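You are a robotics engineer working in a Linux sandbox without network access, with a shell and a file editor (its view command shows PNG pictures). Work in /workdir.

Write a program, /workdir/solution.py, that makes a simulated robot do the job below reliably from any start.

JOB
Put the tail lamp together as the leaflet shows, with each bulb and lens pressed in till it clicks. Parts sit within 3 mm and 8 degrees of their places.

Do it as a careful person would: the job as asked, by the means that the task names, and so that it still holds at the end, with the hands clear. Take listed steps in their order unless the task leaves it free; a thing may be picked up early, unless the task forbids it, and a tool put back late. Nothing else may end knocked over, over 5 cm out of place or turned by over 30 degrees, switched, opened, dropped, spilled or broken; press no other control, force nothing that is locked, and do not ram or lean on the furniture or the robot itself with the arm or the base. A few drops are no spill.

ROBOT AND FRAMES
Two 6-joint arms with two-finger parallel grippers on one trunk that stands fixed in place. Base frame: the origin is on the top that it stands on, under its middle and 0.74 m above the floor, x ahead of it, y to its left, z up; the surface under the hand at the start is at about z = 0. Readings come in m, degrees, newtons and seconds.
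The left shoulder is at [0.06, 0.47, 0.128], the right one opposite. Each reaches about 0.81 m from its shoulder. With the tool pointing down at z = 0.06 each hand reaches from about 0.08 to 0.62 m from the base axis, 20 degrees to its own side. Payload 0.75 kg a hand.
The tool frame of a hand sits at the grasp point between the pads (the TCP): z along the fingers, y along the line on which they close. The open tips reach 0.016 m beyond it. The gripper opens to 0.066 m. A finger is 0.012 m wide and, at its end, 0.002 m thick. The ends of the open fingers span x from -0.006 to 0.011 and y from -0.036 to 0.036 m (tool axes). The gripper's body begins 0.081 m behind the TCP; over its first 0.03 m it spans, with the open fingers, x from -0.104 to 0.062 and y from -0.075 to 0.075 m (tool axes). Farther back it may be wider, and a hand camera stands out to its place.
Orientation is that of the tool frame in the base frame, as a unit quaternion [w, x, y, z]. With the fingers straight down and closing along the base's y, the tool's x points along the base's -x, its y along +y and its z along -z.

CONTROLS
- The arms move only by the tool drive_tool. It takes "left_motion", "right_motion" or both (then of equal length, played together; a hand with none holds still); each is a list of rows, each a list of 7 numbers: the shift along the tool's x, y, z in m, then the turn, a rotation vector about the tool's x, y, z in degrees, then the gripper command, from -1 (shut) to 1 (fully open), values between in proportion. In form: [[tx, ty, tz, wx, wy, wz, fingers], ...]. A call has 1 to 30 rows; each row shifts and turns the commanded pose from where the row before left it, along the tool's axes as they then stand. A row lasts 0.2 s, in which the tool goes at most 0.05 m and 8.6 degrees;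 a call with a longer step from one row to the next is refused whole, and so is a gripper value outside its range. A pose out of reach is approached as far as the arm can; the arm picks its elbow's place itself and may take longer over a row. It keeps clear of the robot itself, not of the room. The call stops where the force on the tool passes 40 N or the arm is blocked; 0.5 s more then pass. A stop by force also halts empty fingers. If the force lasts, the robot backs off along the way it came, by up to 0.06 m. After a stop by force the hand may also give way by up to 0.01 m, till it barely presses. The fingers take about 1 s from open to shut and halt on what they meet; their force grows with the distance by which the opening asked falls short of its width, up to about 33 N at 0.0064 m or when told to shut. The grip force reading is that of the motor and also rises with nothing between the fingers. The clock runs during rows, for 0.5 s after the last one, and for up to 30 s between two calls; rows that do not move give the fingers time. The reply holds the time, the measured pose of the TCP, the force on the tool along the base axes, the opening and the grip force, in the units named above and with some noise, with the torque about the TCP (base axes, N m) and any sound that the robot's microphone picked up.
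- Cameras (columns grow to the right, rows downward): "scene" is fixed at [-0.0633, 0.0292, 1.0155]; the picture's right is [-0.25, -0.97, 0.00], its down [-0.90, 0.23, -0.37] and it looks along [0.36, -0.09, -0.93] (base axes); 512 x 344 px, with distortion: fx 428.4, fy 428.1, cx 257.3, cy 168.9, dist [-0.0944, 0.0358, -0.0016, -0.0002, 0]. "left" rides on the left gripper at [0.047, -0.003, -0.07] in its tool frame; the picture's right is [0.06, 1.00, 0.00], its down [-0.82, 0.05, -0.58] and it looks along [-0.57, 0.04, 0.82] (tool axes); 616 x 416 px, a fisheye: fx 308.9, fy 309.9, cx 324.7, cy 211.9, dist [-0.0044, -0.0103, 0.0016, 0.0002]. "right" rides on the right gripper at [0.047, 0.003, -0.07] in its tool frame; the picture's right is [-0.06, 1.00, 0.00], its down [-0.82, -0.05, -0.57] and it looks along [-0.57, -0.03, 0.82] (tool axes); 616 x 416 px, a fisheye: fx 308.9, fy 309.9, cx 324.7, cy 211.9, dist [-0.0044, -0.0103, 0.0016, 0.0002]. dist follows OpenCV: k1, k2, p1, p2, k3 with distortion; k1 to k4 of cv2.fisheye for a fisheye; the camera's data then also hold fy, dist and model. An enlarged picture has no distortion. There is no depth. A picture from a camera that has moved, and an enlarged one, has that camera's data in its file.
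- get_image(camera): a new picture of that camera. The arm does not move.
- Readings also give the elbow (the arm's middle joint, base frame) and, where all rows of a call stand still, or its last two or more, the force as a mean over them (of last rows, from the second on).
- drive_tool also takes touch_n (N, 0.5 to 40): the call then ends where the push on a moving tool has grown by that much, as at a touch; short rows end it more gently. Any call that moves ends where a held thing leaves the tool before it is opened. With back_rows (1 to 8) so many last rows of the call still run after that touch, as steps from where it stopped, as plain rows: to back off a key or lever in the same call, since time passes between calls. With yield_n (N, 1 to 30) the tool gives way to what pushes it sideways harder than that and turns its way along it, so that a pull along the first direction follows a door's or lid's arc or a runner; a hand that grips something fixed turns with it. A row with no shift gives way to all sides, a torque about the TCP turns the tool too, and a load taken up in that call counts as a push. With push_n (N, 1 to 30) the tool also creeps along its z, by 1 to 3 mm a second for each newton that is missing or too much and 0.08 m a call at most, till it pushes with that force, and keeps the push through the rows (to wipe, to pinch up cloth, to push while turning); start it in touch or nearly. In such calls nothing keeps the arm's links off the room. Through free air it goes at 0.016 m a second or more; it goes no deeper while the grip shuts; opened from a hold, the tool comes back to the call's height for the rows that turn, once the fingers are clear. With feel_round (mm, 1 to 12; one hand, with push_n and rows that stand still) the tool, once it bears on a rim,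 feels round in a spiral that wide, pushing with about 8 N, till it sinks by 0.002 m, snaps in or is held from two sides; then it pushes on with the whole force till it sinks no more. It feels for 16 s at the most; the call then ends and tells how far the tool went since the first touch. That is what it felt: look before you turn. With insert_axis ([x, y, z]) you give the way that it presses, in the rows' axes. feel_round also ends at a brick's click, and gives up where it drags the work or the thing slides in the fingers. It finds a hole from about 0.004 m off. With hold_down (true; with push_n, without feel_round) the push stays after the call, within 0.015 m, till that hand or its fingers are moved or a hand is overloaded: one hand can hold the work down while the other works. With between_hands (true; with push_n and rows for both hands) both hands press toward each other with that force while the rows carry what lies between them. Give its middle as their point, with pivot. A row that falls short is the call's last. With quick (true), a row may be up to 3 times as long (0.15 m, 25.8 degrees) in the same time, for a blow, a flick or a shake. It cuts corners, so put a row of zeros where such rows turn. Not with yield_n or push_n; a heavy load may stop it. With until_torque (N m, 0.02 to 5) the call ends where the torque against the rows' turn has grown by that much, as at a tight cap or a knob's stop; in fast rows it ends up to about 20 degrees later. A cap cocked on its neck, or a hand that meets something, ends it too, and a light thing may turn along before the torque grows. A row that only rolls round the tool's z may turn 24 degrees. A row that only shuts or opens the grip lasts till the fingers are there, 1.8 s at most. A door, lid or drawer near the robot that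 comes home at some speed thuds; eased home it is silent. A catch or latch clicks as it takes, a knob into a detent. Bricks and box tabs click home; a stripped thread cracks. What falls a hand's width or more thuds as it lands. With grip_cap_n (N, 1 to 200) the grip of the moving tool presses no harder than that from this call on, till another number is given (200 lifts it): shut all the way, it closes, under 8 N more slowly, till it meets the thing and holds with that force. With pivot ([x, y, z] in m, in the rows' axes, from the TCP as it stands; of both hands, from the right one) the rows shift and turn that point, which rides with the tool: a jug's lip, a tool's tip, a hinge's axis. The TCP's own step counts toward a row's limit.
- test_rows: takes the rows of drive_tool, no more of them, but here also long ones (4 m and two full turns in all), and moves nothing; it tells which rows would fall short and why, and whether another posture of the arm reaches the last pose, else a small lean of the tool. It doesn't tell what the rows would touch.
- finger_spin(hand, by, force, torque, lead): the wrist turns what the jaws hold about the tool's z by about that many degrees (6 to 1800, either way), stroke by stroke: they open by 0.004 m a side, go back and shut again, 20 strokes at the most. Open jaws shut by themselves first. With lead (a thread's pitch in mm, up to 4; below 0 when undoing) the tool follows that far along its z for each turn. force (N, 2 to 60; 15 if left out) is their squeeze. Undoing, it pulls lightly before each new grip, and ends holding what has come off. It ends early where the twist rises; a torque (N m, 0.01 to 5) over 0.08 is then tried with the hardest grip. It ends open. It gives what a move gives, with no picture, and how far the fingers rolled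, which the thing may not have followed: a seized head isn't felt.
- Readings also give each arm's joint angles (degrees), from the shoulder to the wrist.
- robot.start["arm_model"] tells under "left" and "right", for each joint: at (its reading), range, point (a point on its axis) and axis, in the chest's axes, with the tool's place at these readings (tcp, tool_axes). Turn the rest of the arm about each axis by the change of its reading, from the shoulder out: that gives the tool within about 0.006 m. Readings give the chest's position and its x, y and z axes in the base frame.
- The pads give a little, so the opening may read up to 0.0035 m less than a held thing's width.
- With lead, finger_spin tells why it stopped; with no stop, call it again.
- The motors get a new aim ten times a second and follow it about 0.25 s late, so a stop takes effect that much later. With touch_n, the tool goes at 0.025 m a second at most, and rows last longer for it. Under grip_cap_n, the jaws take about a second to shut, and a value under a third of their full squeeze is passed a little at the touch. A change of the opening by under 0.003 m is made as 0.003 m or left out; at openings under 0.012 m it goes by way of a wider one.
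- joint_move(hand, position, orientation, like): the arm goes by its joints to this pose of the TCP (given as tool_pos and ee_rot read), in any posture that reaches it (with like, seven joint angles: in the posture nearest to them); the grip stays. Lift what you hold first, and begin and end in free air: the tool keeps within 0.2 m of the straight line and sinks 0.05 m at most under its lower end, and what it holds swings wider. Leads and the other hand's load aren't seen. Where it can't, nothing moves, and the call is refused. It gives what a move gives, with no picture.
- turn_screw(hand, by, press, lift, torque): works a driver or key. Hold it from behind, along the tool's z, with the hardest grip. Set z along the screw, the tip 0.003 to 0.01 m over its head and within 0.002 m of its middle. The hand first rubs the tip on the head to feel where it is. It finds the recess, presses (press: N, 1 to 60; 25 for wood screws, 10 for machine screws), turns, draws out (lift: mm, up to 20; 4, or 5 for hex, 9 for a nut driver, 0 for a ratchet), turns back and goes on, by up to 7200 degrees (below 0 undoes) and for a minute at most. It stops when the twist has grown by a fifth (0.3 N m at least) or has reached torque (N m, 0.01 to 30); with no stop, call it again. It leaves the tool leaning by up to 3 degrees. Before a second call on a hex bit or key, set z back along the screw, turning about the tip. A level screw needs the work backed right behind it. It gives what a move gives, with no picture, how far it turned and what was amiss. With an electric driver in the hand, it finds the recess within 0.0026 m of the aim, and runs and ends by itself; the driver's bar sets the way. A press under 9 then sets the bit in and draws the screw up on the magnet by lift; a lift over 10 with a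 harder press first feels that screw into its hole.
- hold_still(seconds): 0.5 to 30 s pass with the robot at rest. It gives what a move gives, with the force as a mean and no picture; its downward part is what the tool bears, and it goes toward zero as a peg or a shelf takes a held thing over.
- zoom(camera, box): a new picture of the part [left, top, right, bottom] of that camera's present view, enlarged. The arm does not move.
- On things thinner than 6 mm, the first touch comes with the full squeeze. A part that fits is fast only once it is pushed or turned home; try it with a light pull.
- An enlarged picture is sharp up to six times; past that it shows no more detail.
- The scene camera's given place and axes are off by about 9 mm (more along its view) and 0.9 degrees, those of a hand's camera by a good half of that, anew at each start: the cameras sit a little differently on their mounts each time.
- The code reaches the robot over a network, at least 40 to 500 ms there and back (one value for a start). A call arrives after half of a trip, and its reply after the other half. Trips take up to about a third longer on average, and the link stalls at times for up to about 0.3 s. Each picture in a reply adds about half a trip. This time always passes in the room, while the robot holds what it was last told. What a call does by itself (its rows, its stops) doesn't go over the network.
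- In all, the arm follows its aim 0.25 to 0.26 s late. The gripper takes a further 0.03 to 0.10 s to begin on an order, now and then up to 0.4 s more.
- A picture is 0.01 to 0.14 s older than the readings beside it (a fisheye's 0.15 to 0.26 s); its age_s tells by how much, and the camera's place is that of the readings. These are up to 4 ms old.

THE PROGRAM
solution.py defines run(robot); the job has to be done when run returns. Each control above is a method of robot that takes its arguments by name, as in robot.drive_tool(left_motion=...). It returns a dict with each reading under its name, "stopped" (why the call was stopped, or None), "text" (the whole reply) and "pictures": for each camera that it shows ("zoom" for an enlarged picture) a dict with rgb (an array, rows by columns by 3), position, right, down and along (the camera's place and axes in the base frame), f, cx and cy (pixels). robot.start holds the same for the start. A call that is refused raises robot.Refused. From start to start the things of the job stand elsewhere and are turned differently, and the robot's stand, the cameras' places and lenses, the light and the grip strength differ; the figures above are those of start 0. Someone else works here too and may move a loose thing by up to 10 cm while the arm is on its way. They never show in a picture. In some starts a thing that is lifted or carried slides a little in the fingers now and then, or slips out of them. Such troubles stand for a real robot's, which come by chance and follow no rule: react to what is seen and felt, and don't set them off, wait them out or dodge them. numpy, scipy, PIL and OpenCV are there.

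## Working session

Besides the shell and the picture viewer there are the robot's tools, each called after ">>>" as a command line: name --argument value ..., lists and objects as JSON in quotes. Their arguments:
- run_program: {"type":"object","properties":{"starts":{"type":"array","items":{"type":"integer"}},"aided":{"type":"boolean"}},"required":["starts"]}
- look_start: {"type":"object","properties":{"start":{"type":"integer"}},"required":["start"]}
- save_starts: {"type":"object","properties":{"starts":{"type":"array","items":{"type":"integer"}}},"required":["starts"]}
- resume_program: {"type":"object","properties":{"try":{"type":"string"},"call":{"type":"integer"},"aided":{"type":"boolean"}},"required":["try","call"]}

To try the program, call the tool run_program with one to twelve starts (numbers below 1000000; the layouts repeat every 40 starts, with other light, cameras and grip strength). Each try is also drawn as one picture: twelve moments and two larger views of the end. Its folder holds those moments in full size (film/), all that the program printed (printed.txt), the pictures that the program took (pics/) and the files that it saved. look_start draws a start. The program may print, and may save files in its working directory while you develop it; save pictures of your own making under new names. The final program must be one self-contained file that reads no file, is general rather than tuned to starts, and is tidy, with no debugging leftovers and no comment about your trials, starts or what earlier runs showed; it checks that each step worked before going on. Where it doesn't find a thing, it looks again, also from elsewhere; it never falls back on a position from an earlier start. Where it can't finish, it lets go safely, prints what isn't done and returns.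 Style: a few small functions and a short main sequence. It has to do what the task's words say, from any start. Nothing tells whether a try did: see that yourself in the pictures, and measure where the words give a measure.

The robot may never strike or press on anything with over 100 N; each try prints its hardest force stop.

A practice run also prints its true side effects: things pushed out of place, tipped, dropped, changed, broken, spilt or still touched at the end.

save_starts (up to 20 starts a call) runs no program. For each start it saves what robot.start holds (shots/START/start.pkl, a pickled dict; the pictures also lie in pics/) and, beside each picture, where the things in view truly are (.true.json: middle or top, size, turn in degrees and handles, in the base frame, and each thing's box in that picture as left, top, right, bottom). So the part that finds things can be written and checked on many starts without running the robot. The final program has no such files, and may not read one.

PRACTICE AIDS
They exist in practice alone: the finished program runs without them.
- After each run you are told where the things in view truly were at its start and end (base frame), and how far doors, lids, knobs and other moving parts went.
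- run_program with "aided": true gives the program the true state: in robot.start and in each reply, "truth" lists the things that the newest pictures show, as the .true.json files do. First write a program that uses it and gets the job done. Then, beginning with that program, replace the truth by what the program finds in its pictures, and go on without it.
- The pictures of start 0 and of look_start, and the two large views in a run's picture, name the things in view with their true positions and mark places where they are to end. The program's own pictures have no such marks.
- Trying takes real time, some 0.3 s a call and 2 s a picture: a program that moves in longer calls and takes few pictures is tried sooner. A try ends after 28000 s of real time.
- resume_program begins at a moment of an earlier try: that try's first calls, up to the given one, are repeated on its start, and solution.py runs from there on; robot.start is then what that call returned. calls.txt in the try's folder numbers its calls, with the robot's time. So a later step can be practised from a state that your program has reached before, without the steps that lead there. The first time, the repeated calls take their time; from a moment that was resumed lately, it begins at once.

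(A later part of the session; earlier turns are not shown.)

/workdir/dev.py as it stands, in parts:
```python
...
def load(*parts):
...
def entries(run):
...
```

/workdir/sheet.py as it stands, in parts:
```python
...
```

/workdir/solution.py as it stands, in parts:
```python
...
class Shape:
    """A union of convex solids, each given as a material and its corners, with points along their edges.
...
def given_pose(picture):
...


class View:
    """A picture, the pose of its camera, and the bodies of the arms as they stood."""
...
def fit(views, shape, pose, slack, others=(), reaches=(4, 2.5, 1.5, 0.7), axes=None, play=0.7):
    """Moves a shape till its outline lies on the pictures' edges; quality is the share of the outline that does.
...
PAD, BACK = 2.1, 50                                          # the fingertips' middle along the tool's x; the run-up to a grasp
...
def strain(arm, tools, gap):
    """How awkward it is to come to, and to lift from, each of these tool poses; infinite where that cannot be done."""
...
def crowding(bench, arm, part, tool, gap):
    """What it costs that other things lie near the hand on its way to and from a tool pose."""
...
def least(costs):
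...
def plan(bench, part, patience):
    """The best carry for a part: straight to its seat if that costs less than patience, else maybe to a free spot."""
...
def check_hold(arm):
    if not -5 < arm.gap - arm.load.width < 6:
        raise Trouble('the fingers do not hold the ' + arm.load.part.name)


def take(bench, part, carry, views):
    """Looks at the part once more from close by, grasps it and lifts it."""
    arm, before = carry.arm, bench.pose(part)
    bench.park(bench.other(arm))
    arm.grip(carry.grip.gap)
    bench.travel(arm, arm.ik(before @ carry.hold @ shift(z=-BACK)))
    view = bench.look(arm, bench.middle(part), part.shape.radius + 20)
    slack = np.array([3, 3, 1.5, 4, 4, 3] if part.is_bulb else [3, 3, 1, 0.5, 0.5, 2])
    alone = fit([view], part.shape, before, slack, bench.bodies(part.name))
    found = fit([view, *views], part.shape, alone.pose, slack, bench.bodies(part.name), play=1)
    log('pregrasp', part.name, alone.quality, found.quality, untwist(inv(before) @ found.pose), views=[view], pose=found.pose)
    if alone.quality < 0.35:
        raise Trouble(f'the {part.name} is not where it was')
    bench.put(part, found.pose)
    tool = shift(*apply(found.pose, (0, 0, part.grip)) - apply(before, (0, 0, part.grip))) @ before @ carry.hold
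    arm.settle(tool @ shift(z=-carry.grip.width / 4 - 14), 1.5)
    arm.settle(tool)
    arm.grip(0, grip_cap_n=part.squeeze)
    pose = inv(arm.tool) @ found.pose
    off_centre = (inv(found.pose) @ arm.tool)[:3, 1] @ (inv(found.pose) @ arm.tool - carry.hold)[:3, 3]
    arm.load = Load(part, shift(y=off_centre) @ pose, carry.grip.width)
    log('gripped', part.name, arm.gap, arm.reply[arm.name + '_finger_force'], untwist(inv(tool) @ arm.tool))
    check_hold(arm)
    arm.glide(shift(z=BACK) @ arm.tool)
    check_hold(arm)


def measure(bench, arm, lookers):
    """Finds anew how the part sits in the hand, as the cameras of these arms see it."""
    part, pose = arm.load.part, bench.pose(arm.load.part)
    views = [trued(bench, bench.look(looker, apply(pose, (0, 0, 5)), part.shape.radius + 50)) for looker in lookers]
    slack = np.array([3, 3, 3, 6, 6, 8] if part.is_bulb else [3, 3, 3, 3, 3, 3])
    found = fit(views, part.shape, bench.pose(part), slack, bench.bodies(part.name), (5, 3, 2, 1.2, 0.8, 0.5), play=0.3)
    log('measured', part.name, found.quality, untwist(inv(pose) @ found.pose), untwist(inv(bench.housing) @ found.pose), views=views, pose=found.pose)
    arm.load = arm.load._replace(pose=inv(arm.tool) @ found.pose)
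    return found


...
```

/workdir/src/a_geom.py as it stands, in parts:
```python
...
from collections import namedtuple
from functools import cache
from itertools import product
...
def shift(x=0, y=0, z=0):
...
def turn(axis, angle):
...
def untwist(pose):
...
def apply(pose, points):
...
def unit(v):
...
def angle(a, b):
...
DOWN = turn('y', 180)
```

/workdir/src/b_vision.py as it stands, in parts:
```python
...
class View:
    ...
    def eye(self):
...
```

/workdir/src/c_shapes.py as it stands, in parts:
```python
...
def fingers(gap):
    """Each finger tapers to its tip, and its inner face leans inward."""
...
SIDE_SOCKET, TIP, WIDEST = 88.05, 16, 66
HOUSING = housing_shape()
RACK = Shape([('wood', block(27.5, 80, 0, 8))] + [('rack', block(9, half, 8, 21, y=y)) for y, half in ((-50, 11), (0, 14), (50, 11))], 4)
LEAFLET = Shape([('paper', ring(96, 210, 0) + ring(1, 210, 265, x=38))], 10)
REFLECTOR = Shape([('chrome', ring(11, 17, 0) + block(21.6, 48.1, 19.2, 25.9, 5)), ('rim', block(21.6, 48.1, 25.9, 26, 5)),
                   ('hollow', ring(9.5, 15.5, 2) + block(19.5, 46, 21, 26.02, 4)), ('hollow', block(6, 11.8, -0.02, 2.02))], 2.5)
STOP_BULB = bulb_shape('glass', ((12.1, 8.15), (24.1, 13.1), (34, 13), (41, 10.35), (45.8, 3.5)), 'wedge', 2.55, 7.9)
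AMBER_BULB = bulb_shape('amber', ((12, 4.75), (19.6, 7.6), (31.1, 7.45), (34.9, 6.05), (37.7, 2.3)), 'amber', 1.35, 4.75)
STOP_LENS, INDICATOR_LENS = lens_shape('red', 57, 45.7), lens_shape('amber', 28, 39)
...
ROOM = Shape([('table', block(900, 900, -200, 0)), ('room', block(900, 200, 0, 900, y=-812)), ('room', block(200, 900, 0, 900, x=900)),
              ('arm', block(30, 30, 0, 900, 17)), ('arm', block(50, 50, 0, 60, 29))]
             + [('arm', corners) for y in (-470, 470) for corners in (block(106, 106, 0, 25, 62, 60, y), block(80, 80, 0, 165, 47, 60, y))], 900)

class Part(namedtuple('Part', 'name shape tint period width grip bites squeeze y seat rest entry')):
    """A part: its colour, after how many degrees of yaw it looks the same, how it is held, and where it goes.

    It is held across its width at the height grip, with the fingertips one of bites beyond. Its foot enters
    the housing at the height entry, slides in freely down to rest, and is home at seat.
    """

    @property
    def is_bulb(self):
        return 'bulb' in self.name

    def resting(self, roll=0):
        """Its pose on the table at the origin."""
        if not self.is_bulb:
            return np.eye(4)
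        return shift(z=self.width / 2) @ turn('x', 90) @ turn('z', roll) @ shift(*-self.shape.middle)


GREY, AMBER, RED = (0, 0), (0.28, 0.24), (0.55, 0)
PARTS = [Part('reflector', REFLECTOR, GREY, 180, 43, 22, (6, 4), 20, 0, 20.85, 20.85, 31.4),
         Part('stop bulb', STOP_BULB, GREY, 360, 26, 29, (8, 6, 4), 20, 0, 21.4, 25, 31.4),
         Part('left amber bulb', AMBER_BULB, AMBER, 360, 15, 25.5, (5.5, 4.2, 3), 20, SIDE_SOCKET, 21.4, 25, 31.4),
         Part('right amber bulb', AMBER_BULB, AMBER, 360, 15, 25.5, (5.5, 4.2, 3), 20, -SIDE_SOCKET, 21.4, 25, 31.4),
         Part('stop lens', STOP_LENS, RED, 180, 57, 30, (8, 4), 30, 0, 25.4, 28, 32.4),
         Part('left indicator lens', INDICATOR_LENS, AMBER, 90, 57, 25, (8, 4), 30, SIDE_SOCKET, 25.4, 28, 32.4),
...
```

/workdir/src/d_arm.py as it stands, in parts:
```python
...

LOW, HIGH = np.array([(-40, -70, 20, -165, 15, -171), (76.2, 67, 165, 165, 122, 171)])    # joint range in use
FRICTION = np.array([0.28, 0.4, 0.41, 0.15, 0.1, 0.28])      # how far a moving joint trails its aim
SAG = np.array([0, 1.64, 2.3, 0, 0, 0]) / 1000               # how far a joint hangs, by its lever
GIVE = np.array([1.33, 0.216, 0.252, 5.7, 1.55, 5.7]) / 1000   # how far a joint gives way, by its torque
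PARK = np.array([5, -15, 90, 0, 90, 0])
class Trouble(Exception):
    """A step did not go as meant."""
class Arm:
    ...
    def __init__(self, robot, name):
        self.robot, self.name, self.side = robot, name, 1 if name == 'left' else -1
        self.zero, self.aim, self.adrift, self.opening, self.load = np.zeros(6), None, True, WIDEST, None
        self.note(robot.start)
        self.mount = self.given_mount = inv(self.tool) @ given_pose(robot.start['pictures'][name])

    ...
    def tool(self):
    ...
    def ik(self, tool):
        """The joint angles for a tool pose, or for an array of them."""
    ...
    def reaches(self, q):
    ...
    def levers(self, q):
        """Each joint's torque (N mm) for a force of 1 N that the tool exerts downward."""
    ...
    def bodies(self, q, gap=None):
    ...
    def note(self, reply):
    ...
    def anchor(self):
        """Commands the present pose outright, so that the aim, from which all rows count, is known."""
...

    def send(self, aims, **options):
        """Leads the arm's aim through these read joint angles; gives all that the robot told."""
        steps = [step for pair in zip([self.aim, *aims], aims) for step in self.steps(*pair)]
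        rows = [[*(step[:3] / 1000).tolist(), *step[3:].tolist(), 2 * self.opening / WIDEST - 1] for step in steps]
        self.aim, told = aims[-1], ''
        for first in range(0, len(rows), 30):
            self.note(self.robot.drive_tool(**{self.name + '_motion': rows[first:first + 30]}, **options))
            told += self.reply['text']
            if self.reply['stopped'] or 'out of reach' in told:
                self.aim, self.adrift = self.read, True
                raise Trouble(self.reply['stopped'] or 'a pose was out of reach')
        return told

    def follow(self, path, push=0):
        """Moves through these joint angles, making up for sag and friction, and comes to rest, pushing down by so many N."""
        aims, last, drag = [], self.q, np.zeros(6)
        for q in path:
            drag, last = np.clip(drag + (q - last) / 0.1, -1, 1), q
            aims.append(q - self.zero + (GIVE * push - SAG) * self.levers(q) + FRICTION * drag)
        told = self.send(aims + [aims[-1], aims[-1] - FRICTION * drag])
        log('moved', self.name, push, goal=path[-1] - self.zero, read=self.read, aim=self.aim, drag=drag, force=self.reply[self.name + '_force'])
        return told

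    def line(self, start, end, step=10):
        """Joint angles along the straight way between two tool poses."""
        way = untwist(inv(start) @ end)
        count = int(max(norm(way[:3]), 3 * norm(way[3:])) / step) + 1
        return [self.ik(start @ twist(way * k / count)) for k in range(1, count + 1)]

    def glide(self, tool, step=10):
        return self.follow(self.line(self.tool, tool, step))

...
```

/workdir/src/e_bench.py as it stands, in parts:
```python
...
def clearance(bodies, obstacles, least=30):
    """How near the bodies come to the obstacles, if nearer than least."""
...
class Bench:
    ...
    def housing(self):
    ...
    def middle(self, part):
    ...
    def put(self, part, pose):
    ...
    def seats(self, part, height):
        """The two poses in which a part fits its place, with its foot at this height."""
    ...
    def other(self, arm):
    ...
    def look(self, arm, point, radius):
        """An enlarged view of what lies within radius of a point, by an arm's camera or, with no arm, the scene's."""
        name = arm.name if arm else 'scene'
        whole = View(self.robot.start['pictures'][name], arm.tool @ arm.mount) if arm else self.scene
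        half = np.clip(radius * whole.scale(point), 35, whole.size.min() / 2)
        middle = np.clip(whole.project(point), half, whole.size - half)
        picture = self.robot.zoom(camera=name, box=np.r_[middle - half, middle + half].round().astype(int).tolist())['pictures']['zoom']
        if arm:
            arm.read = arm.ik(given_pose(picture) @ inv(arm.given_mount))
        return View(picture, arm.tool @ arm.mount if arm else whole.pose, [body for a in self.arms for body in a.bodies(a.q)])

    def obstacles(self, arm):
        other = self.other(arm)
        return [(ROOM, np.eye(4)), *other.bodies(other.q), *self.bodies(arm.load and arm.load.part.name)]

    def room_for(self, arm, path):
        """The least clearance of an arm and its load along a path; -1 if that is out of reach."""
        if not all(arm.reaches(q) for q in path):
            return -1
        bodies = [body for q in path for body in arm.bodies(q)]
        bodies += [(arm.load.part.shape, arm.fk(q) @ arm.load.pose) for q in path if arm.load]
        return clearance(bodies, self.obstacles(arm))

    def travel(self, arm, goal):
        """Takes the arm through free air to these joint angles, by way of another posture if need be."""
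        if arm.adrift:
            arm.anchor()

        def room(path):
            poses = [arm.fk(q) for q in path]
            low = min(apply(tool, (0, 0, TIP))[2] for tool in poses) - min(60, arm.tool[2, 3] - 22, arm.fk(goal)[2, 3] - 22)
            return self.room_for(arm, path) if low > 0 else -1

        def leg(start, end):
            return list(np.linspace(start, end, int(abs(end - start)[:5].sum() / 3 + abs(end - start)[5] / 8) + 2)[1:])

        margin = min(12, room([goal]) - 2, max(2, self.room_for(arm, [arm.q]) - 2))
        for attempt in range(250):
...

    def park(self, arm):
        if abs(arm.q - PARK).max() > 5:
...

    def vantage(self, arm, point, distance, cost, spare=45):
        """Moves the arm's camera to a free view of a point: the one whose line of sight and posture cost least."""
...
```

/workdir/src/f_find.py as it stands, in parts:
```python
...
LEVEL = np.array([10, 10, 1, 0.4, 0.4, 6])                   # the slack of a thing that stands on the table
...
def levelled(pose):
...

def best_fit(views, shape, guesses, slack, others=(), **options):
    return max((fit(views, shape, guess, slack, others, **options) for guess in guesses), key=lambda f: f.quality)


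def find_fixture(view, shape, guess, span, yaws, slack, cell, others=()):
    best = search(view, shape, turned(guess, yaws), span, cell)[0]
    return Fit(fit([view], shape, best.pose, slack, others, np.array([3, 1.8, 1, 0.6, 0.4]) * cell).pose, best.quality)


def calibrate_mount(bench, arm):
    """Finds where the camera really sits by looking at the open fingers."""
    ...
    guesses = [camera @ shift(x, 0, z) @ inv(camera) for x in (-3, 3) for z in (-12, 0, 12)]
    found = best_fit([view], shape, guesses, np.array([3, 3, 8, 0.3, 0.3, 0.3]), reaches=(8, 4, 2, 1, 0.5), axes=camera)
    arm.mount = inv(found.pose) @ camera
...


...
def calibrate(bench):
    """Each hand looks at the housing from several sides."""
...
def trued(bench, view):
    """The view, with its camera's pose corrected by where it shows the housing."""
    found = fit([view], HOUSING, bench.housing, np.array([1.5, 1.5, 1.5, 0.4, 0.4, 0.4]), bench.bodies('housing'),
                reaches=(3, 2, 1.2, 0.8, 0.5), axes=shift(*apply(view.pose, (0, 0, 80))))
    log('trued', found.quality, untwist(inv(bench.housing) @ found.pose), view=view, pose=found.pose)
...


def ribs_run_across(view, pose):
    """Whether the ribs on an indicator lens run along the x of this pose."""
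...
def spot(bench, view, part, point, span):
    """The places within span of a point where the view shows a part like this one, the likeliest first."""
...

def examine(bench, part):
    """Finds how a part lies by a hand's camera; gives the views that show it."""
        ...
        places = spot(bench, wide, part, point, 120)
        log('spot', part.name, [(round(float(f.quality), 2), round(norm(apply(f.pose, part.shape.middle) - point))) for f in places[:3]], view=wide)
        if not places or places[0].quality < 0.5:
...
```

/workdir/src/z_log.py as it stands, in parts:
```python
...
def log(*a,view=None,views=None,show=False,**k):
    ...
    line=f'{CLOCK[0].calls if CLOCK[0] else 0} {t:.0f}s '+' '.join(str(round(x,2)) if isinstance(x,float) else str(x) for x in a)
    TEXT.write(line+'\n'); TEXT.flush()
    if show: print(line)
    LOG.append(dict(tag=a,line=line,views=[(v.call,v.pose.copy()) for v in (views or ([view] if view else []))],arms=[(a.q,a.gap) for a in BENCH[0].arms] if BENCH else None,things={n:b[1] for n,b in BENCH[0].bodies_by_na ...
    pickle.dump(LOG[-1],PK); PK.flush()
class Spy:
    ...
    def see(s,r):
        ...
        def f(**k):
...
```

View /workdir/v/a.png

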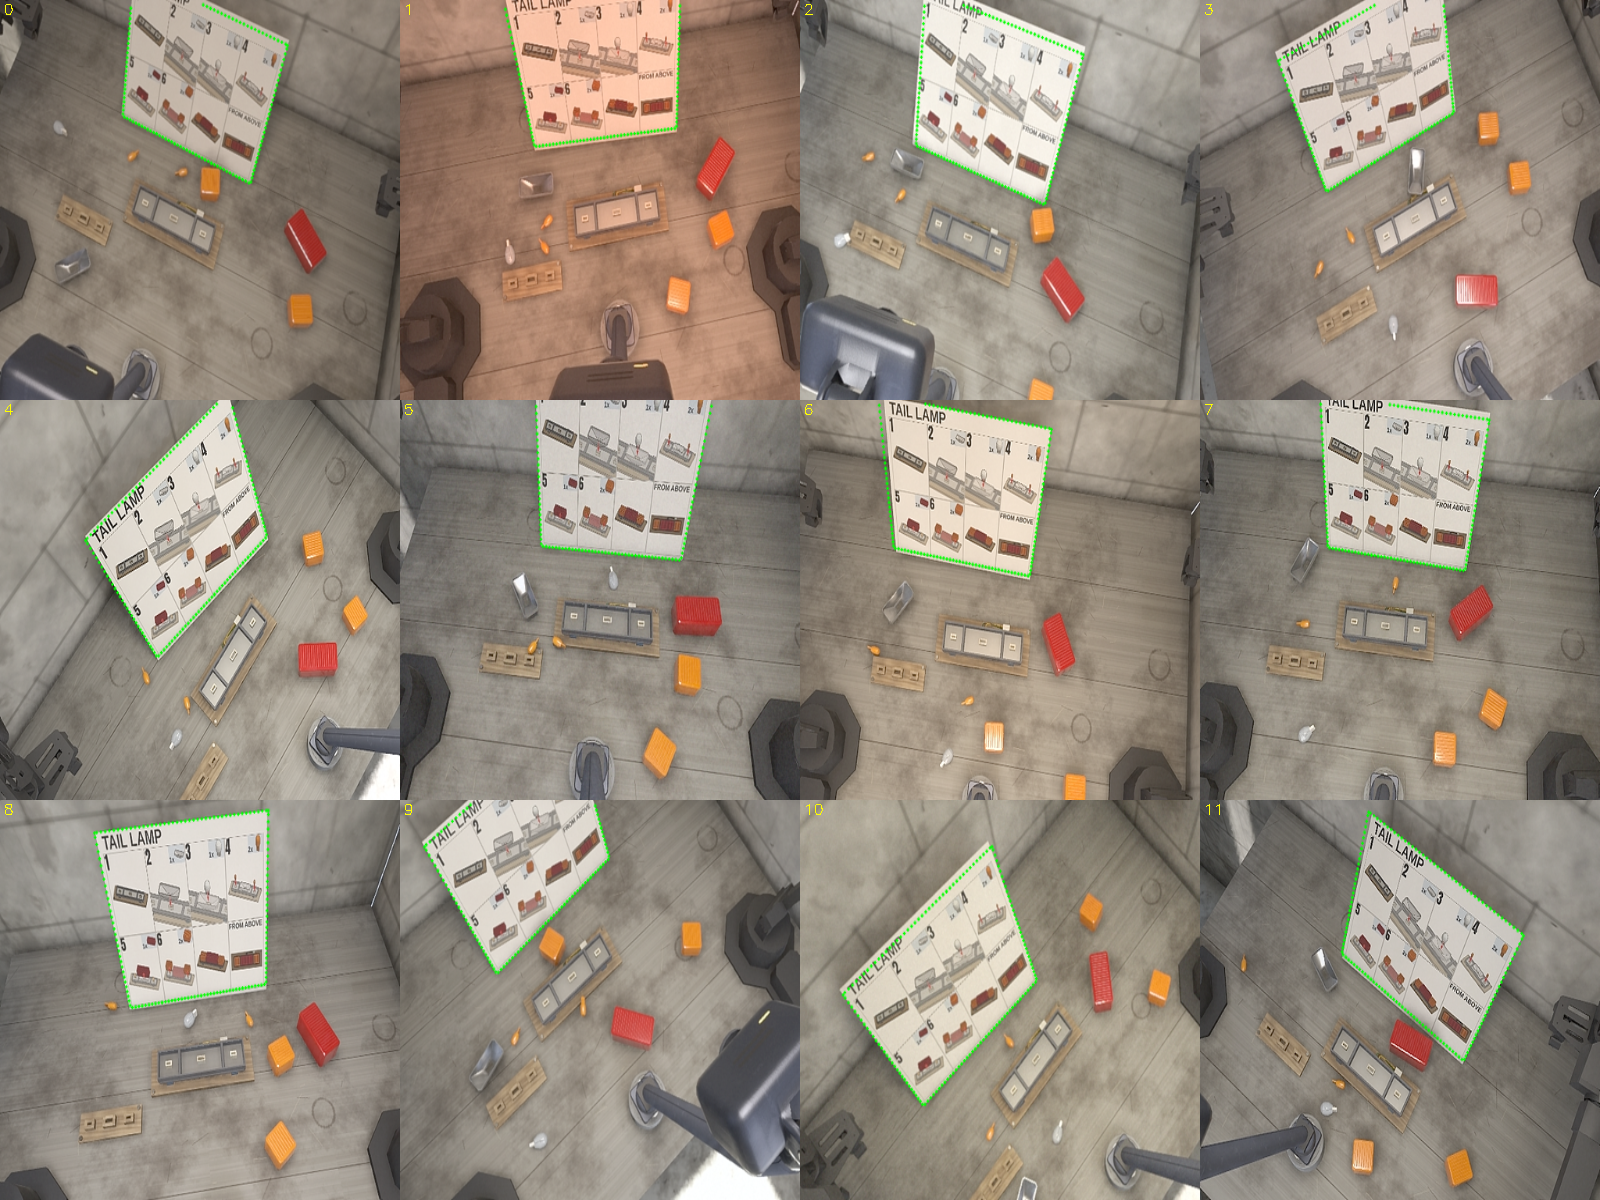

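```bash
cd /workdir && cat >> dev.py <<'E'
def bench_at(e,s=0):
    class R: pass
    r=R(); r.start=pickle.load(open(f'/workdir/shots/{s}/start.pkl','rb')); b=Bench(r); NS['log']=lambda *a,**k:None
    SH={'housing':HOUSING,'rack':RACK,'leaflet':LEAFLET,**{p.name:p.shape for p in PARTS}}
    b.things={n:(SH[n],T) for n,T in e['things'].items()}
    for k,(a,(q,gap)) in enumerate(zip(b.arms,e['arms'])):
        if 'zeros' in e: a.zero=e['zeros'][k]; a.mount=e['mounts'][k]
        a.read=q-a.zero; a.gap=gap; a.adrift=False
    return b
E
cat > t29.py <<'E'
import os; os.environ['PARTS']='a b c d e f g'
from dev import *
L=entries('015_start53'); e=[e for e in L if e['tag'][0]=='calibrated'][-1]; b=bench_at(e); a=b.arms[0]; x=e['tag'][1]; a.zero=x[:6]; a.read=a.read-a.zero
print(a.q,a.read,a.tool[:3,3],b.room_for(a,[a.q]))
for n,o in [('room',(ROOM,np.eye(4))),*b.things.items()]: print(n,round(clearance(a.bodies(a.q),[o]),1),end='; ')
E
python3 t29.py
```

```text
[ 66.03  54.56  15.44  -6.79 118.27 135.65] [ 66.03  54.39  15.72  -9.86 115.33 138.14] [295.14  -7.65 159.19] -1
room 30.0; leaflet 30.0; reflector 30; stop bulb 30; left amber bulb 30; right amber bulb 30; stop lens 30; left indicator lens 30; right indicator lens 30; housing 30.0; 
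```

```bash
cd /workdir && python3 - <<'E'
def sub(p,old,new,cnt=1):
    s=open(p).read(); assert old in s,(p,old); open(p,'w').write(s.replace(old,new,cnt))
def between(p,a,b,new):
    s=open(p).read(); i=s.index(a); j=s.index(b,i) if b else len(s); open(p,'w').write(s[:i]+new+s[j:])
# shapes
between('src/c_shapes.py',"class Part(","    @property",'''class Part(namedtuple('Part', 'name shape tint period width grip bites squeeze y hover entry rest seat')):
    """A part: its colour, after how many degrees of yaw it looks the same, how it is held, and where it goes.

    It is held across its width at the height grip, with the fingertips one of bites beyond. Its foot clears all in
    the housing at the height hover, enters its place at entry, slides in freely down to rest, and is home at seat.
    """

''')
between('src/c_shapes.py',"PARTS = [",None,'''PARTS = [Part('reflector', REFLECTOR, GREY, 180, 43, 22, (6, 4), 20, 0, 50, 31.4, 20.85, 20.85),
         Part('stop bulb', STOP_BULB, GREY, 360, 26, 29, (8, 6, 4), 20, 0, 58, 31.4, 21.3, 20.2),
         Part('left amber bulb', AMBER_BULB, AMBER, 360, 15, 25.5, (5.5, 4.2, 3), 20, SIDE_SOCKET, 52, 31.4, 21.3, 20.2),
         Part('right amber bulb', AMBER_BULB, AMBER, 360, 15, 25.5, (5.5, 4.2, 3), 20, -SIDE_SOCKET, 52, 31.4, 21.3, 20.2),
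         Part('stop lens', STOP_LENS, RED, 180, 57, 30, (8, 4), 30, 0, 80, 47, 28, 25.4),
         Part('left indicator lens', INDICATOR_LENS, AMBER, 90, 57, 25, (8, 4), 30, SIDE_SOCKET, 82, 32.4, 28, 25.4),
         Part('right indicator lens', INDICATOR_LENS, AMBER, 90, 57, 25, (8, 4), 30, -SIDE_SOCKET, 82, 32.4, 28, 25.4)]
''')
# arm
p='src/d_arm.py'
sub(p,"(-40, -70, 20, -165, 15, -171)","(-40, -70, 25, -165, 15, -171)")
sub(p,"[0.28, 0.4, 0.41, 0.15, 0.1, 0.28]","[0.28, 0.66, 0.45, 0.1, 0.1, 0.28]")
sub(p,"[0, 1.64, 2.3, 0, 0, 0]) / 1000              ","[0, 2.36, 1.65, 2.5, 2, 0]) / 1000           ")
sub(p,"""        self.note(robot.start)
""","""        self.drag, self.trim, self.snaps = np.zeros(6), np.zeros((2, 6)), 0
        self.note(robot.start)
""")
between(p,"    def send(","    def line(",'''    def send(self, aims, **options):
        """Leads the arm's aim through these read joint angles, and counts the snaps that are heard."""
        steps = [step for pair in zip([self.aim, *aims], aims) for step in self.steps(*pair)]
        rows = [[*(step[:3] / 1000).tolist(), *step[3:].tolist(), 2 * self.opening / WIDEST - 1] for step in steps]
        self.aim = aims[-1]
        for first in range(0, len(rows), 30):
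            self.note(self.robot.drive_tool(**{self.name + '_motion': rows[first:first + 30]}, **options))
            self.snaps += self.reply['text'].count('snap')
            if self.reply['stopped'] or 'out of reach' in self.reply['text']:
                self.aim, self.adrift = self.read, True
                raise Trouble(self.reply['stopped'] or 'a pose was out of reach')

    def follow(self, path, push=0):
        """Moves through these joint angles, making up for sag and friction, and comes to rest, pushing down by so many N."""
        aims, last, self.drag = [], self.q, np.zeros(6)
        for q in path:
            self.drag, last = np.clip(self.drag + (q - last) / 0.1, -1, 1), q
            lag = FRICTION * self.drag + np.where(self.drag > 0, *self.trim) * abs(self.drag)
            aims.append(q - self.zero + (GIVE * push - SAG) * self.levers(q) + lag)
        self.send(aims + [aims[-1], aims[-1] - lag])
        log('moved', self.name, push, goal=path[-1] - self.zero, read=self.read, aim=self.aim, drag=self.drag, trim=self.trim, force=self.reply[self.name + '_force'])

''')
between(p,"    def glide(",None,'''    def glide(self, tool, step=10, push=0):
        self.follow(self.line(self.tool, tool, step), push)

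    def settle(self, tool, tolerance=0.8):
        """Goes straight to a pose, and corrects till the fingertips are within tolerance; learns the friction from it."""
        for _ in range(6):
            self.glide(tool)
            self.trim = np.clip(self.trim + 0.25 * np.maximum([self.drag, -self.drag], 0) * (self.ik(tool) - self.q), -0.4, 0.4)
            if norm(apply(self.tool, (0, 0, TIP)) - apply(tool, (0, 0, TIP))) < tolerance:
                break

    def grip(self, opening, **options):
        self.opening = min(opening, WIDEST)
        self.send([self.aim], **options)
''')
# bench
p='src/e_bench.py'
between(p,"        if arm:\n            arm.read","    def obstacles",'''        if not arm:
            return View(picture, whole.pose, [body for each in self.arms for body in each.bodies(each.q)])
        arm.read, other = arm.ik(given_pose(picture) @ inv(arm.given_mount)), self.other(arm)
        return View(picture, arm.tool @ arm.mount, [(Shape(fingers(arm.gap), 99), arm.tool), *other.bodies(other.q)])

''')
between(p,"        margin = min(12","    def park",'''        start = np.clip(arm.q, LOW + arm.zero + 0.1, HIGH + arm.zero - 0.1)
        margin = min(12, room([goal]) - 2, self.room_for(arm, [start]) - 2)
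        for attempt in range(250):
            spread = min(1, attempt / 60) * np.array([25, 20, 25, 30, 30, 80])
            via = start + (goal - start) * self.random.uniform(0, 1, 6) + self.random.normal(0, spread) - spread * [0, 0.4, 0.4, 0, 0, 0]
            stops = [via, via, goal] if attempt else [goal]
            if all(room(path) > margin for path in (stops[:1], leg(start, stops[0]), leg(stops[0], goal))):
                return arm.follow(stops)
        raise Trouble('found no free way')

''')
sub(p,"if all(room(path) > margin for path in (stops[:1], leg(start, stops[0]), leg(stops[0], goal))):","if room(stops[:1]) > margin and room(leg(start, stops[0])) > margin and room(leg(stops[0], goal)) > margin:")
sub(p,'''-1 if that is out of reach."""
        if not all(arm.reaches(q) for q in path):
            return -1''','''none at all if that is out of reach."""
        if not all(arm.reaches(q) for q in path):
            return -np.inf''')
sub(p,"if low > 0 else -1","if low > 0 else -np.inf")
sub(p,"margin = min(12, room([goal]) - 2, self.room_for(arm, [start]) - 2)","margin = min(12, max(0, room([goal]) - 2), self.room_for(arm, [start]) - 2)")
# finding
p='src/f_find.py'
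between(p,"def best_fit(","def find_fixture",'''def best_fit(views, shape, guesses, slack, others=(), reaches=(6, 4, 2.5, 1.2, 0.6), **options):
    """The best fit from several guesses, each tried with a long and a short first reach."""
    return max((fit(views, shape, guess, slack, others, reaches[first:], **options) for guess in guesses for first in (0, 2)),
               key=lambda f: f.quality)


''')
sub(p,"np.array([3, 1.8, 1, 0.6, 0.4]) * cell","np.array([2.5, 1.5, 0.8, 0.4]) * cell")
sub(p,"reaches=(8, 4, 2, 1, 0.5), axes=camera","axes=camera")
sub(p,"reaches=(3, 2, 1.2, 0.8, 0.5), axes","reaches=(3, 1.5, 0.7), axes")
between(p,"def examine(",None,'''def inspect(bench, part, point):
    """Looks for a part near a point with a hand's camera, and finds how it lies; gives the views that show it."""
    for _ in range(2):
        arm = bench.arms[int(point[1] < 0)]
        bench.park(bench.other(arm))
        bench.vantage(arm, point, 200, lambda way, q: angle(way, (0, 0, -1)))
        wide = bench.look(arm, point, 160)
        places = spot(bench, wide, part, point, 120)
        log('spot', part.name, [(round(float(f.quality), 2), round(norm(apply(f.pose, part.shape.middle) - point))) for f in places[:3]], view=wide)
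        if not places or places[0].quality < 0.5:
            return None
        pose, before, point = places[0].pose, point, apply(places[0].pose, part.shape.middle)
        if norm(point - before) < 40:
            break
    views, others = [bench.look(arm, point, part.shape.radius + 15)], bench.bodies(part.name)
    if part.is_bulb:
        aside = unit(point - views[0].eye)
        bench.vantage(arm, point, 150, lambda way, q: abs(angle(way, aside) - 40) + 30 * abs(way @ pose[:3, 2]), 16)
        views.append(bench.look(arm, point, part.shape.radius + 20))
        guesses = [shift(*aside / aside[2] * rise) @ pose @ turn('z', roll) for roll in range(0, 180, 45) for rise in (0, 10)]
        found = best_fit(views, part.shape, guesses, np.array([5, 5, 5, 15, 15, 8]), others)
    else:
        found = best_fit(views, part.shape, [pose], LEVEL, others)
        if part.period == 90 and not ribs_run_across(views[0], found.pose):
            found = best_fit(views, part.shape, [found.pose @ turn('z', 90)], LEVEL, others)
    log('examined', part.name, found.quality, apply(found.pose, part.shape.middle), found.pose[2, :3], views=views, pose=found.pose)
    if found.quality < 0.6:
        return None
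    bench.put(part, found.pose)
    return views


def scan(bench):
    """Enlarged views of the whole table by the scene's camera, each with its middle."""
    for arm in bench.arms:
        bench.park(arm)
    return [(bench.look(None, point, 230), point) for point in np.array(list(product((100, 400), (-340, 0, 340), [0])))]


def sightings(bench, part, tiles):
    return sorted((place for view, point in tiles for place in spot(bench, view, part, point, 190)), key=lambda f: -f.quality)


def places_to_look(bench, part):
    """Where a part was last seen, then where the scene's camera shows its like, then all over the table."""
    yield bench.middle(part)
    yield from (apply(place.pose, part.shape.middle) for place in sightings(bench, part, scan(bench))[:3])
    yield from np.array(list(product((280, 100, 450), (200, 400, 0, -200, -400), [10])))


def find(bench, part):
    for point in places_to_look(bench, part):
        with suppress(Trouble):
            if views := inspect(bench, part, point):
                return views
    raise Trouble('did not find the ' + part.name)


def survey(bench):
    """Finds all that is on the table, and the errors of the arms and cameras."""
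    for arm in bench.arms:
        arm.anchor()
        arm.follow([np.r_[arm.q[0], PARK[1:5], arm.q[5]], PARK])
        calibrate_mount(bench, arm)
    view = bench.look(None, np.array((280, 0, 0)), 300)
    seen = levelled(find_fixture(view, HOUSING, shift(280), 150, range(-21, 22, 3), LEVEL, 2).pose)
    view = bench.look(None, apply(seen, (200, 0, 0)), 400)
    leaflet = levelled(find_fixture(view, LEAFLET, seen @ shift(240), 200, range(-24, 25, 3), LEVEL, 4).pose)
    bench.things = {'housing': (HOUSING, seen), 'leaflet': (LEAFLET, leaflet @ shift(-30))}
    calibrate(bench)
    bench.scene.pose = bench.housing @ inv(seen) @ bench.scene.pose
    for name, shape, guess, point in (('leaflet', LEAFLET, bench.housing @ inv(seen) @ leaflet, (-96, 0, 0)),
                                      ('rack', RACK, bench.housing @ shift(-90, 250), (0, 0, 20))):
        bench.vantage(bench.arms[0], apply(guess, point), 330, lambda way, q: angle(way, (0.6, 0, -1)), 100)
        view = bench.look(bench.arms[0], apply(guess, point), 260)
        found = find_fixture(view, shape, guess, 100, range(-9, 10, 3), LEVEL, 3)
        log('fixture', name, found.quality, untwist(inv(guess) @ found.pose), found.pose[:2, 3], view=view, pose=found.pose)
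        bench.things[name] = shape, levelled(found.pose)
    tiles = scan(bench)
    for part in reversed(PARTS):
        bench.put(part, sightings(bench, part, tiles)[0].pose)
    log('scanned', views=[view for view, _ in tiles])
    for part in sorted(PARTS, key=lambda part: bench.middle(part)[1]):
        find(bench, part)
    for left, right in (PARTS[2:4], PARTS[5:7]):
        if bench.middle(left)[1] < bench.middle(right)[1]:
            bench.things[left.name], bench.things[right.name] = bench.things[right.name], bench.things[left.name]
    log('surveyed')
''')
sub('src/a_geom.py',"from functools","from contextlib import suppress\nfrom functools")
E
cat > src/h_work.py <<'E'


# ---------------------------------------------------------------- handling the parts

Load = namedtuple('Load', 'part pose width source')          # what a hand holds, its pose on the tool, the width pinched, the carry back


def holds_on(arm):
    return -5 < arm.gap - arm.load.width < 6


def check_hold(arm):
    if not holds_on(arm):
        raise Trouble('the fingers do not hold the ' + arm.load.part.name)


def take(bench, part, carry, views):
    """Looks at the part once more from close by, grasps it and lifts it."""
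    arm, before = carry.arm, bench.pose(part)
    bench.park(bench.other(arm))
    bench.travel(arm, arm.ik(before @ carry.hold @ shift(z=-BACK)))
    arm.grip(carry.grip.gap)
    view = bench.look(arm, bench.middle(part), part.shape.radius + 20)
    slack = np.array([3, 3, 1.5, 4, 4, 3] if part.is_bulb else [3, 3, 1, 0.5, 0.5, 2])
    alone = best_fit([view], part.shape, [before], slack, bench.bodies(part.name))
    found = fit([view, *views], part.shape, alone.pose, slack, bench.bodies(part.name), (3, 1.5, 0.7), play=1.5)
    log('pregrasp', part.name, alone.quality, found.quality, untwist(inv(before) @ found.pose), views=[view], pose=found.pose)
    if alone.quality < 0.5:
        raise Trouble(f'the {part.name} is not where it was')
    bench.put(part, found.pose)
    tool = shift(*apply(found.pose, (0, 0, part.grip)) - apply(before, (0, 0, part.grip))) @ before @ carry.hold
    arm.settle(tool @ shift(z=-carry.grip.width / 4 - 14), 1.5)
    arm.settle(tool)
    arm.grip(0, grip_cap_n=part.squeeze)
    off_centre = (inv(found.pose) @ arm.tool)[:3, 1] @ (inv(found.pose) @ arm.tool - carry.hold)[:3, 3]
    arm.load = Load(part, shift(y=off_centre) @ inv(arm.tool) @ found.pose, carry.grip.width, carry._replace(goal=found.pose))
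    log('gripped', part.name, arm.gap, arm.reply[arm.name + '_finger_force'], untwist(inv(tool) @ arm.tool))
    check_hold(arm)
    arm.glide(shift(z=BACK) @ arm.tool)
    check_hold(arm)


def measure(bench, arm, lookers):
    """Finds anew how the part sits in the hand, as the cameras of these arms see it against the housing."""
    part, pose = arm.load.part, bench.pose(arm.load.part)
    check_hold(arm)
    views = [trued(bench, bench.look(looker, apply(pose, (0, 0, 5)), part.shape.radius + 50)) for looker in lookers]
    slack = np.array([3, 3, 3, 6, 6, 8] if part.is_bulb else [3, 3, 3, 3, 3, 3])
    found = best_fit(views, part.shape, [bench.pose(part)], slack, bench.bodies(part.name), play=0.3)
    log('measured', part.name, found.quality, untwist(inv(pose) @ found.pose), untwist(inv(bench.housing) @ found.pose), views=views, pose=found.pose)
    if found.quality < 0.5:
        raise Trouble(f'could not see how the {part.name} sits in the hand')
    arm.load = arm.load._replace(pose=inv(arm.tool) @ found.pose)
    return found.pose


def watch(bench, arm, point):
    """Brings the other hand's camera to see a point from the side; gives the arms that see it."""
    own = unit(point - (arm.tool @ arm.mount)[:3, 3])
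    with suppress(Trouble):
        bench.vantage(bench.other(arm), point, 140, lambda way, q: abs(angle(way, (0, 0, -1)) - 55) + abs(angle(way, own) - 90) / 2, 8)
        return [arm, bench.other(arm)]
    return [arm]


def let_go(bench, arm, gap):
    part = arm.load.part
    bench.put(part, bench.pose(part))
    arm.grip(gap)
    arm.load = None
    arm.glide(arm.tool @ shift(z=-BACK))


def set_down(bench, carry):
    """Lays the held part down gently, however it may have slid in the fingers."""
    arm, tool, corners = carry.arm, carry.goal @ carry.hold, carry.arm.load.part.shape.corners
    tool = shift(z=max(0, apply(carry.goal, corners)[:, 2].min() - apply(tool @ arm.load.pose, corners)[:, 2].min())) @ tool
    bench.travel(arm, arm.ik(shift(z=BACK) @ tool))
    arm.settle(shift(z=8) @ tool, 2)
    arm.glide(tool, 3)
    let_go(bench, arm, carry.grip.gap)


def line_up(bench, arm, goal, lookers, tolerance):
    """Brings the held part to a pose in free air, correcting by what the cameras see."""
    for _ in range(4):
        arm.settle(goal @ inv(arm.load.pose), 0.7 * tolerance)
        miss = untwist(inv(goal) @ measure(bench, arm, lookers))
        if norm(miss[:2]) < tolerance and norm(miss[3:]) < (5 if arm.load.part.is_bulb else 2):
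            return


def insert(bench, part, carry):
    """Lowers the held part into its place, and lets go only when it is seen to be in."""
    arm, hover, entry = carry.arm, *(shift(z=height - part.rest) @ carry.goal for height in (part.hover, part.entry + 3))
    bench.travel(arm, arm.ik(hover @ carry.hold))
    lookers = watch(bench, arm, entry[:3, 3]) if part.is_bulb else [arm]
    measure(bench, arm, lookers)
    line_up(bench, arm, hover, lookers, 2)
    for aside in ((0, 0), (0, 0), (1, 0), (-1, 0), (0, 1), (0, -1)):
        line_up(bench, arm, shift(*aside) @ entry, lookers, 0.9)
        arm.glide(shift(*aside, -1) @ carry.goal @ inv(arm.load.pose), 3, 2)
        log('lowered', arm.reply[arm.name + '_force'], (bench.pose(part) - carry.goal)[:3, 3])
        miss = untwist(inv(carry.goal) @ measure(bench, arm, lookers))
        if miss[2] < (5 if part.is_bulb else 2) and norm(miss[:2]) < 2.5:
            return let_go(bench, arm, carry.grip.gap)
        arm.glide(shift(z=part.entry + 4 - bench.pose(part)[2, 3]) @ arm.tool)
    raise Trouble(f'the {part.name} did not go in')


def look_in_place(bench, part, arm):
    """Finds how a part sits in its place; tells how far its foot is from home, and the error of the arm's pose."""
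    view = trued(bench, bench.look(arm, bench.middle(part), part.shape.radius + 50))
    home = min(bench.seats(part, part.seat), key=lambda seat: norm(seat - bench.pose(part)))
    found = best_fit([view], part.shape, [home], np.array([1, 1, 2, 2, 2, 2]), bench.bodies(part.name))
    log('in place', part.name, found.quality, untwist(inv(home) @ found.pose), views=[view], pose=found.pose)
    return found, arm.tool @ arm.mount @ inv(view.pose)


def press(bench, part):
    """Presses on top of a part with the fingertips, harder and harder, till it snaps in."""
    gap, top = 7 if part.is_bulb else 30, shift(z=part.shape.corners[:, 2].max() - part.is_bulb)
    tools = bench.seats(part, part.rest)[0] @ top @ turn('z', range(0, 360, 15)) @ DOWN @ shift(-PAD, 0, -TIP)
    hand, way = least(np.array([strain(arm, tools, gap) + [crowding(bench, arm, part, tool, gap) for tool in tools] for arm in bench.arms]))
    arm = bench.arms[hand]
    bench.park(bench.other(arm))
    bench.travel(arm, arm.ik(shift(z=25) @ tools[way]))
    tool = look_in_place(bench, part, arm)[1] @ tools[way]
    arm.grip(gap, grip_cap_n=200)
    arm.settle(shift(z=4) @ tool)
    arm.snaps = 0
    with suppress(Trouble):
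        for push in range(4, 41, 4):
            arm.glide(shift(z=-3) @ tool, 3, push)
            log('press', push, arm.reply[arm.name + '_force'], untwist(inv(tool) @ arm.tool)[:3], arm.snaps)
            if arm.snaps:
                break
    arm.opening = 45
    with suppress(Trouble):
        arm.glide(shift(z=30) @ tool)
    arm.grip(WIDEST)
    bench.put(part, min(bench.seats(part, part.seat), key=lambda seat: norm(seat - bench.pose(part))))
    look_in_place(bench, part, arm)
    return arm.snaps


def recover(bench):
    """After a mishap: puts back what a hand still holds, and raises both hands."""
    for arm in bench.arms:
        if arm.load and not holds_on(arm):
            bench.put(arm.load.part, shift(z=15 - bench.middle(arm.load.part)[2]) @ bench.pose(arm.load.part))
            arm.load = None
        if arm.tool[2, 3] < 110:
            arm.glide(shift(z=40) @ arm.tool)
        if arm.load:
            set_down(bench, arm.load.source)
        arm.grip(WIDEST)


def install(bench, part):
    for attempt in range(8):
        try:
            views = find(bench, part)
            carry = plan(bench, part, 30 + 30 * attempt)
            log('plan', part.name, carry.arm.name, carry.is_seat, carry.cost, round(angle((bench.pose(part) @ carry.hold)[:3, 2], (0, 0, -1))), round(angle((carry.goal @ carry.hold)[:3, 2], (0, 0, -1))), carry.goal[:3, 3])
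            take(bench, part, carry, views)
            if not carry.is_seat:
                set_down(bench, carry)
                continue
            insert(bench, part, carry)
            if part.seat == part.rest:
                return look_in_place(bench, part, carry.arm)
            if press(bench, part):
                return
            log('NO SNAP', part.name, show=True)
            return
        except Trouble as trouble:
            log('TROUBLE', part.name, trouble, show=True)
            recover(bench)
    raise Trouble(f'could not put the {part.name} in')


def run(robot):
    robot = Spy(robot)
    bench, left = Bench(robot), [part.name for part in PARTS]
    try:
        survey(bench)
        for part in PARTS:
            install(bench, part)
            left.remove(part.name)
    except (Trouble, robot.Refused) as trouble:
        print(f'Not done: {", ".join(left)} ({trouble}).')
    for arm in bench.arms:
        with suppress(Trouble, robot.Refused):
            bench.park(arm)
E
python3 - <<'E'
p='/workdir/src/z_log.py'; s=open(p).read()
s=s.replace("things={n:b[1]","zeros=[a.zero for a in BENCH[0].arms] if BENCH else None,mounts=[a.mount for a in BENCH[0].arms] if BENCH else None,things={n:b[1]")
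s=s.replace("    TEXT.write(line+'\\n'); TEXT.flush()","""    if a[0] in('measured','in place','examined') and CLOCK[0].truth:
        c=apply(k['pose'],[p for p in PARTS if p.name==a[1]][0].shape.middle); T=[t for t in CLOCK[0].truth if a[1].replace('left ','').replace('right ','') in t['name']]
        if T: t=min(T,key=lambda t:norm(np.array(t['centre'])*1000-c)); line+=f" TRUE {(np.array(t['centre'])*1000).round()} {t['yaw']} {t['tilt']} {t['foot_top_z']}"
    TEXT.write(line+'\\n'); TEXT.flush()""")
open(p,'w').write(s)
E
cat > build.sh <<'E'
cd /workdir; cat src/[a-y]_*.py src/z_log.py $1 > solution.py; python3 -c "import ast;ast.parse(open('solution.py').read())"; python3 -m pyflakes solution.py 2>/dev/null | head
E
sh build.sh
```

```text
(no output)
```

>>> run_program --starts '[6,29]' --aided true

```text
start 6: the program ran to its end; ended at 242 s after 103 calls; force stops 0; side effects: none; picture: runs/016_start6/film.png
truly, at the start (base frame, m): lamp reflector middle [0.404, -0.013, 0.013], turned 151.0 degrees; stop bulb middle [0.15, 0.165, 0.013], turned 176.0 degrees; amber bulb middle [0.336, 0.317, 0.008], turned 126.0 degrees; amber bulb middle [0.364, 0.212, 0.008], turned 16.0 degrees; stop lens middle [0.12, -0.066, 0.023], turned -114.0 degrees; indicator lens middle [0.273, -0.278, 0.02], turned 162.0 degrees; indicator lens middle [0.403, -0.243, 0.02], turned 160.0 degrees; leaflet middle [0.576, 0.036, 0.133], turned -89.0 degrees
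truly, at the end (base frame, m): lamp reflector middle [0.404, -0.013, 0.013], turned 151.0 degrees; stop bulb middle [0.15, 0.165, 0.013], turned 176.0 degrees; amber bulb middle [0.336, 0.317, 0.008], turned 126.0 degrees; amber bulb middle [0.364, 0.212, 0.008], turned 16.0 degrees; stop lens middle [0.12, -0.066, 0.023], turned -114.0 degrees; indicator lens middle [0.273, -0.278, 0.02], turned 162.0 degrees; indicator lens middle [0.403, -0.243, 0.02], turned 160.0 degrees
Not done: reflector, stop bulb, left amber bulb, right amber bulb, stop lens, left indicator lens, right indicator lens (did not find the stop lens).

start 29: the program ran to its end; ended at 271 s after 138 calls; force stops 0; side effects: none; picture: runs/016_start29/film.png
truly, at the start (base frame, m): lamp reflector middle [0.301, 0.288, 0.013], turned -161.0 degrees; stop bulb middle [0.098, 0.292, 0.013], turned -162.0 degrees; amber bulb middle [0.057, 0.222, 0.008], turned 168.0 degrees; amber bulb middle [0.388, -0.068, 0.008], turned -90.0 degrees; stop lens middle [0.319, -0.234, 0.023], turned 172.0 degrees; indicator lens middle [0.162, -0.34, 0.02], turned -84.0 degrees; indicator lens middle [0.196, -0.26, 0.02], turned 91.0 degrees; leaflet middle [0.527, -0.031, 0.133], turned -90.0 degrees
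truly, at the end (base frame, m): lamp reflector middle [0.301, 0.288, 0.013], turned -161.0 degrees; stop bulb middle [0.098, 0.292, 0.013], turned -162.0 degrees; amber bulb middle [0.057, 0.222, 0.008], turned 168.0 degrees; amber bulb middle [0.388, -0.068, 0.008], turned -90.0 degrees; stop lens middle [0.319, -0.234, 0.023], turned 172.0 degrees; indicator lens middle [0.162, -0.34, 0.02], turned -84.0 degrees; indicator lens middle [0.196, -0.26, 0.02], turned 91.0 degrees
Not done: reflector, stop bulb, left amber bulb, right amber bulb, stop lens, left indicator lens, right indicator lens (did not find the right amber bulb).
```

```bash
cd /workdir && cat > lg.sh <<'E'
# usage: lg.sh run [grep -v pattern]
cut -c1-${W:-200} runs/$1/log.txt | grep -v " calibrated \|s housing \| trued \| mount ${2:+\|$2}"
E
sh lg.sh 016_start6 | head -50;  sh lg.sh 016_start29 | head -50; grep calibrated runs/016_start6/log.txt | tail -1 | cut -c150-
```

```text
34 91s fixture leaflet 0.3811639 [-2.1 63.6  1.7 -0.2 -0.1 -0.1] [575.5 107.3]
36 95s fixture rack 0.7539591 [ 3.9 -4.2  0.1 -0.  -0.   0.9] [225.6 276.5]
43 98s scanned
45 132s spot right indicator lens [(0.89, 6), (0.88, 9), (0.87, 7)]
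46 132s examined right indicator lens 0.96 [ 278.1 -277.8   19.3] [-0. -0.  1.] TRUE [ 273. -278.   20.] 162.0 0 [0.0, 0.039]
48 135s spot left indicator lens [(0.92, 6), (0.91, 7), (0.9, 3)]
49 135s examined left indicator lens 0.96 [ 407.4 -241.9   17.7] [-0.  0.  1.] TRUE [ 403. -243.   20.] 160.0 0 [0.0, 0.039]
51 139s spot stop lens [(0.48, 6), (0.23, 29), (0.2, 23)]
60 153s spot stop lens [(0.49, 6), (0.22, 25), (0.22, 38)]
62 155s spot stop lens [(0.48, 4), (0.19, 19), (0.18, 35)]
64 158s spot stop lens [(0.49, 3), (0.18, 20), (0.18, 36)]
67 165s spot stop lens [(0.18, 82), (0.18, 92), (0.18, 90)]
69 168s spot stop lens [(0.18, 118), (0.17, 110), (0.17, 112)]
71 172s spot stop lens [(0.21, 43), (0.15, 45), (0.14, 27)]
74 180s spot stop lens [(0.17, 95), (0.16, 141), (0.16, 89)]
76 183s spot stop lens [(0.18, 124), (0.1, 128), (0.08, 90)]
79 189s spot stop lens [(0.2, 127), (0.14, 145), (0.14, 122)]
81 192s spot stop lens [(0.19, 114), (0.17, 158), (0.15, 109)]
83 196s spot stop lens [(0.83, 76), (0.23, 86), (0.23, 99)]
86 205s spot stop lens [(0.48, 8), (0.19, 25), (0.18, 47)]
88 208s spot stop lens [(0.11, 115), (0.11, 153), (0.11, 130)]
90 211s spot stop lens [(0.18, 105), (0.11, 98), (0.1, 125)]
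93 218s spot stop lens [(0.12, 110), (0.11, 102), (0.1, 155)]
95 221s spot stop lens [(0.12, 127), (0.09, 109), (0.07, 89)]
97 226s spot stop lens [(0.12, 101), (0.11, 73)]
100 236s spot stop lens [(0.23, 95), (0.22, 85), (0.13, 102)]
102 239s spot stop lens [(0.1, 135), (0.08, 117), (0.07, 90)]
34 86s fixture leaflet 0.7167423 [-1.4  3.8  0.3 -0.   0.  -0.2] [536.4 -36.4]
36 89s fixture rack 0.75946665 [ 0.3 -5.1  0.   0.  -0.   0.1] [183.9 225.5]
43 92s scanned
45 124s spot right indicator lens [(0.95, 6), (0.94, 7), (0.93, 4)]
46 124s examined right indicator lens 0.94 [ 161.2 -339.7   18.8] [0. 0. 1.] TRUE [ 162. -340.   20.] -84.0 0 [0.0, 0.039]
48 126s spot left indicator lens []
57 135s spot left indicator lens []
60 141s spot left indicator lens [(0.5, 6), (0.36, 100), (0.28, 56)]
63 147s spot left indicator lens [(0.69, 19)]
64 147s examined left indicator lens 0.96 [ 196.7 -260.8   18.2] [0. 0. 1.] TRUE [ 196. -260.   20.] 91.0 0 [0.0, 0.039]
66 149s spot stop lens [(0.48, 3), (0.41, 34), (0.19, 117)]
75 159s spot stop lens [(0.53, 4), (0.43, 20), (0.22, 48)]
76 159s examined stop lens 0.93 [ 320.1 -237.2   22.6] [0. 0. 1.] TRUE [ 319. -234.   23.] 172.0 0 [0.0, 0.046]
78 163s spot right amber bulb [(0.92, 2), (0.71, 13), (0.46, 90)]
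88 178s spot right amber bulb [(0.9, 2), (0.73, 12), (0.48, 89)]
91 181s spot right amber bulb [(0.9, 2), (0.68, 10), (0.47, 89)]
94 183s spot right amber bulb [(0.92, 10), (0.7, 2), (0.5, 81)]
98 191s spot right amber bulb [(0.39, 89), (0.39, 92), (0.39, 131)]
100 194s spot right amber bulb [(0.37, 147), (0.36, 133), (0.36, 134)]
102 197s spot right amber bulb [(0.61, 135), (0.61, 124), (0.44, 128)]
105 206s spot right amber bulb [(0.87, 9), (0.69, 9), (0.5, 92)]
108 209s spot right amber bulb [(0.44, 91)]
110 212s spot right amber bulb []
113 218s spot right amber bulb [(0.35, 74), (0.33, 133), (0.31, 86)]
115 221s spot right amber bulb [(0.38, 138), (0.37, 154), (0.33, 128)]
117 225s spot right amber bulb [(0.26, 154), (0.18, 102), (0.15, 153)]
120 233s spot right amber bulb [(0.23, 154)]
122 236s spot right amber bulb []
125 243s spot right amber bulb [(0.13, 132), (0.1, 154), (0.1, 155)]
127 246s spot right amber bulb [(0.11, 101), (0.1, 62), (0.1, 91)]
129 251s spot right amber bulb [(0.84, 91), (0.77, 84)]
132 261s spot right amber bulb [(0.9, 5), (0.72, 8), (0.49, 89)]
135 264s spot right amber bulb []
137 267s spot right amber bulb [(0.14, 138), (0.12, 138), (0.11, 58)]
1   0.3   0.1 314.   31.4   0.5] [1.3 0.7 1.4 1.1 2.6 0.6]
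```

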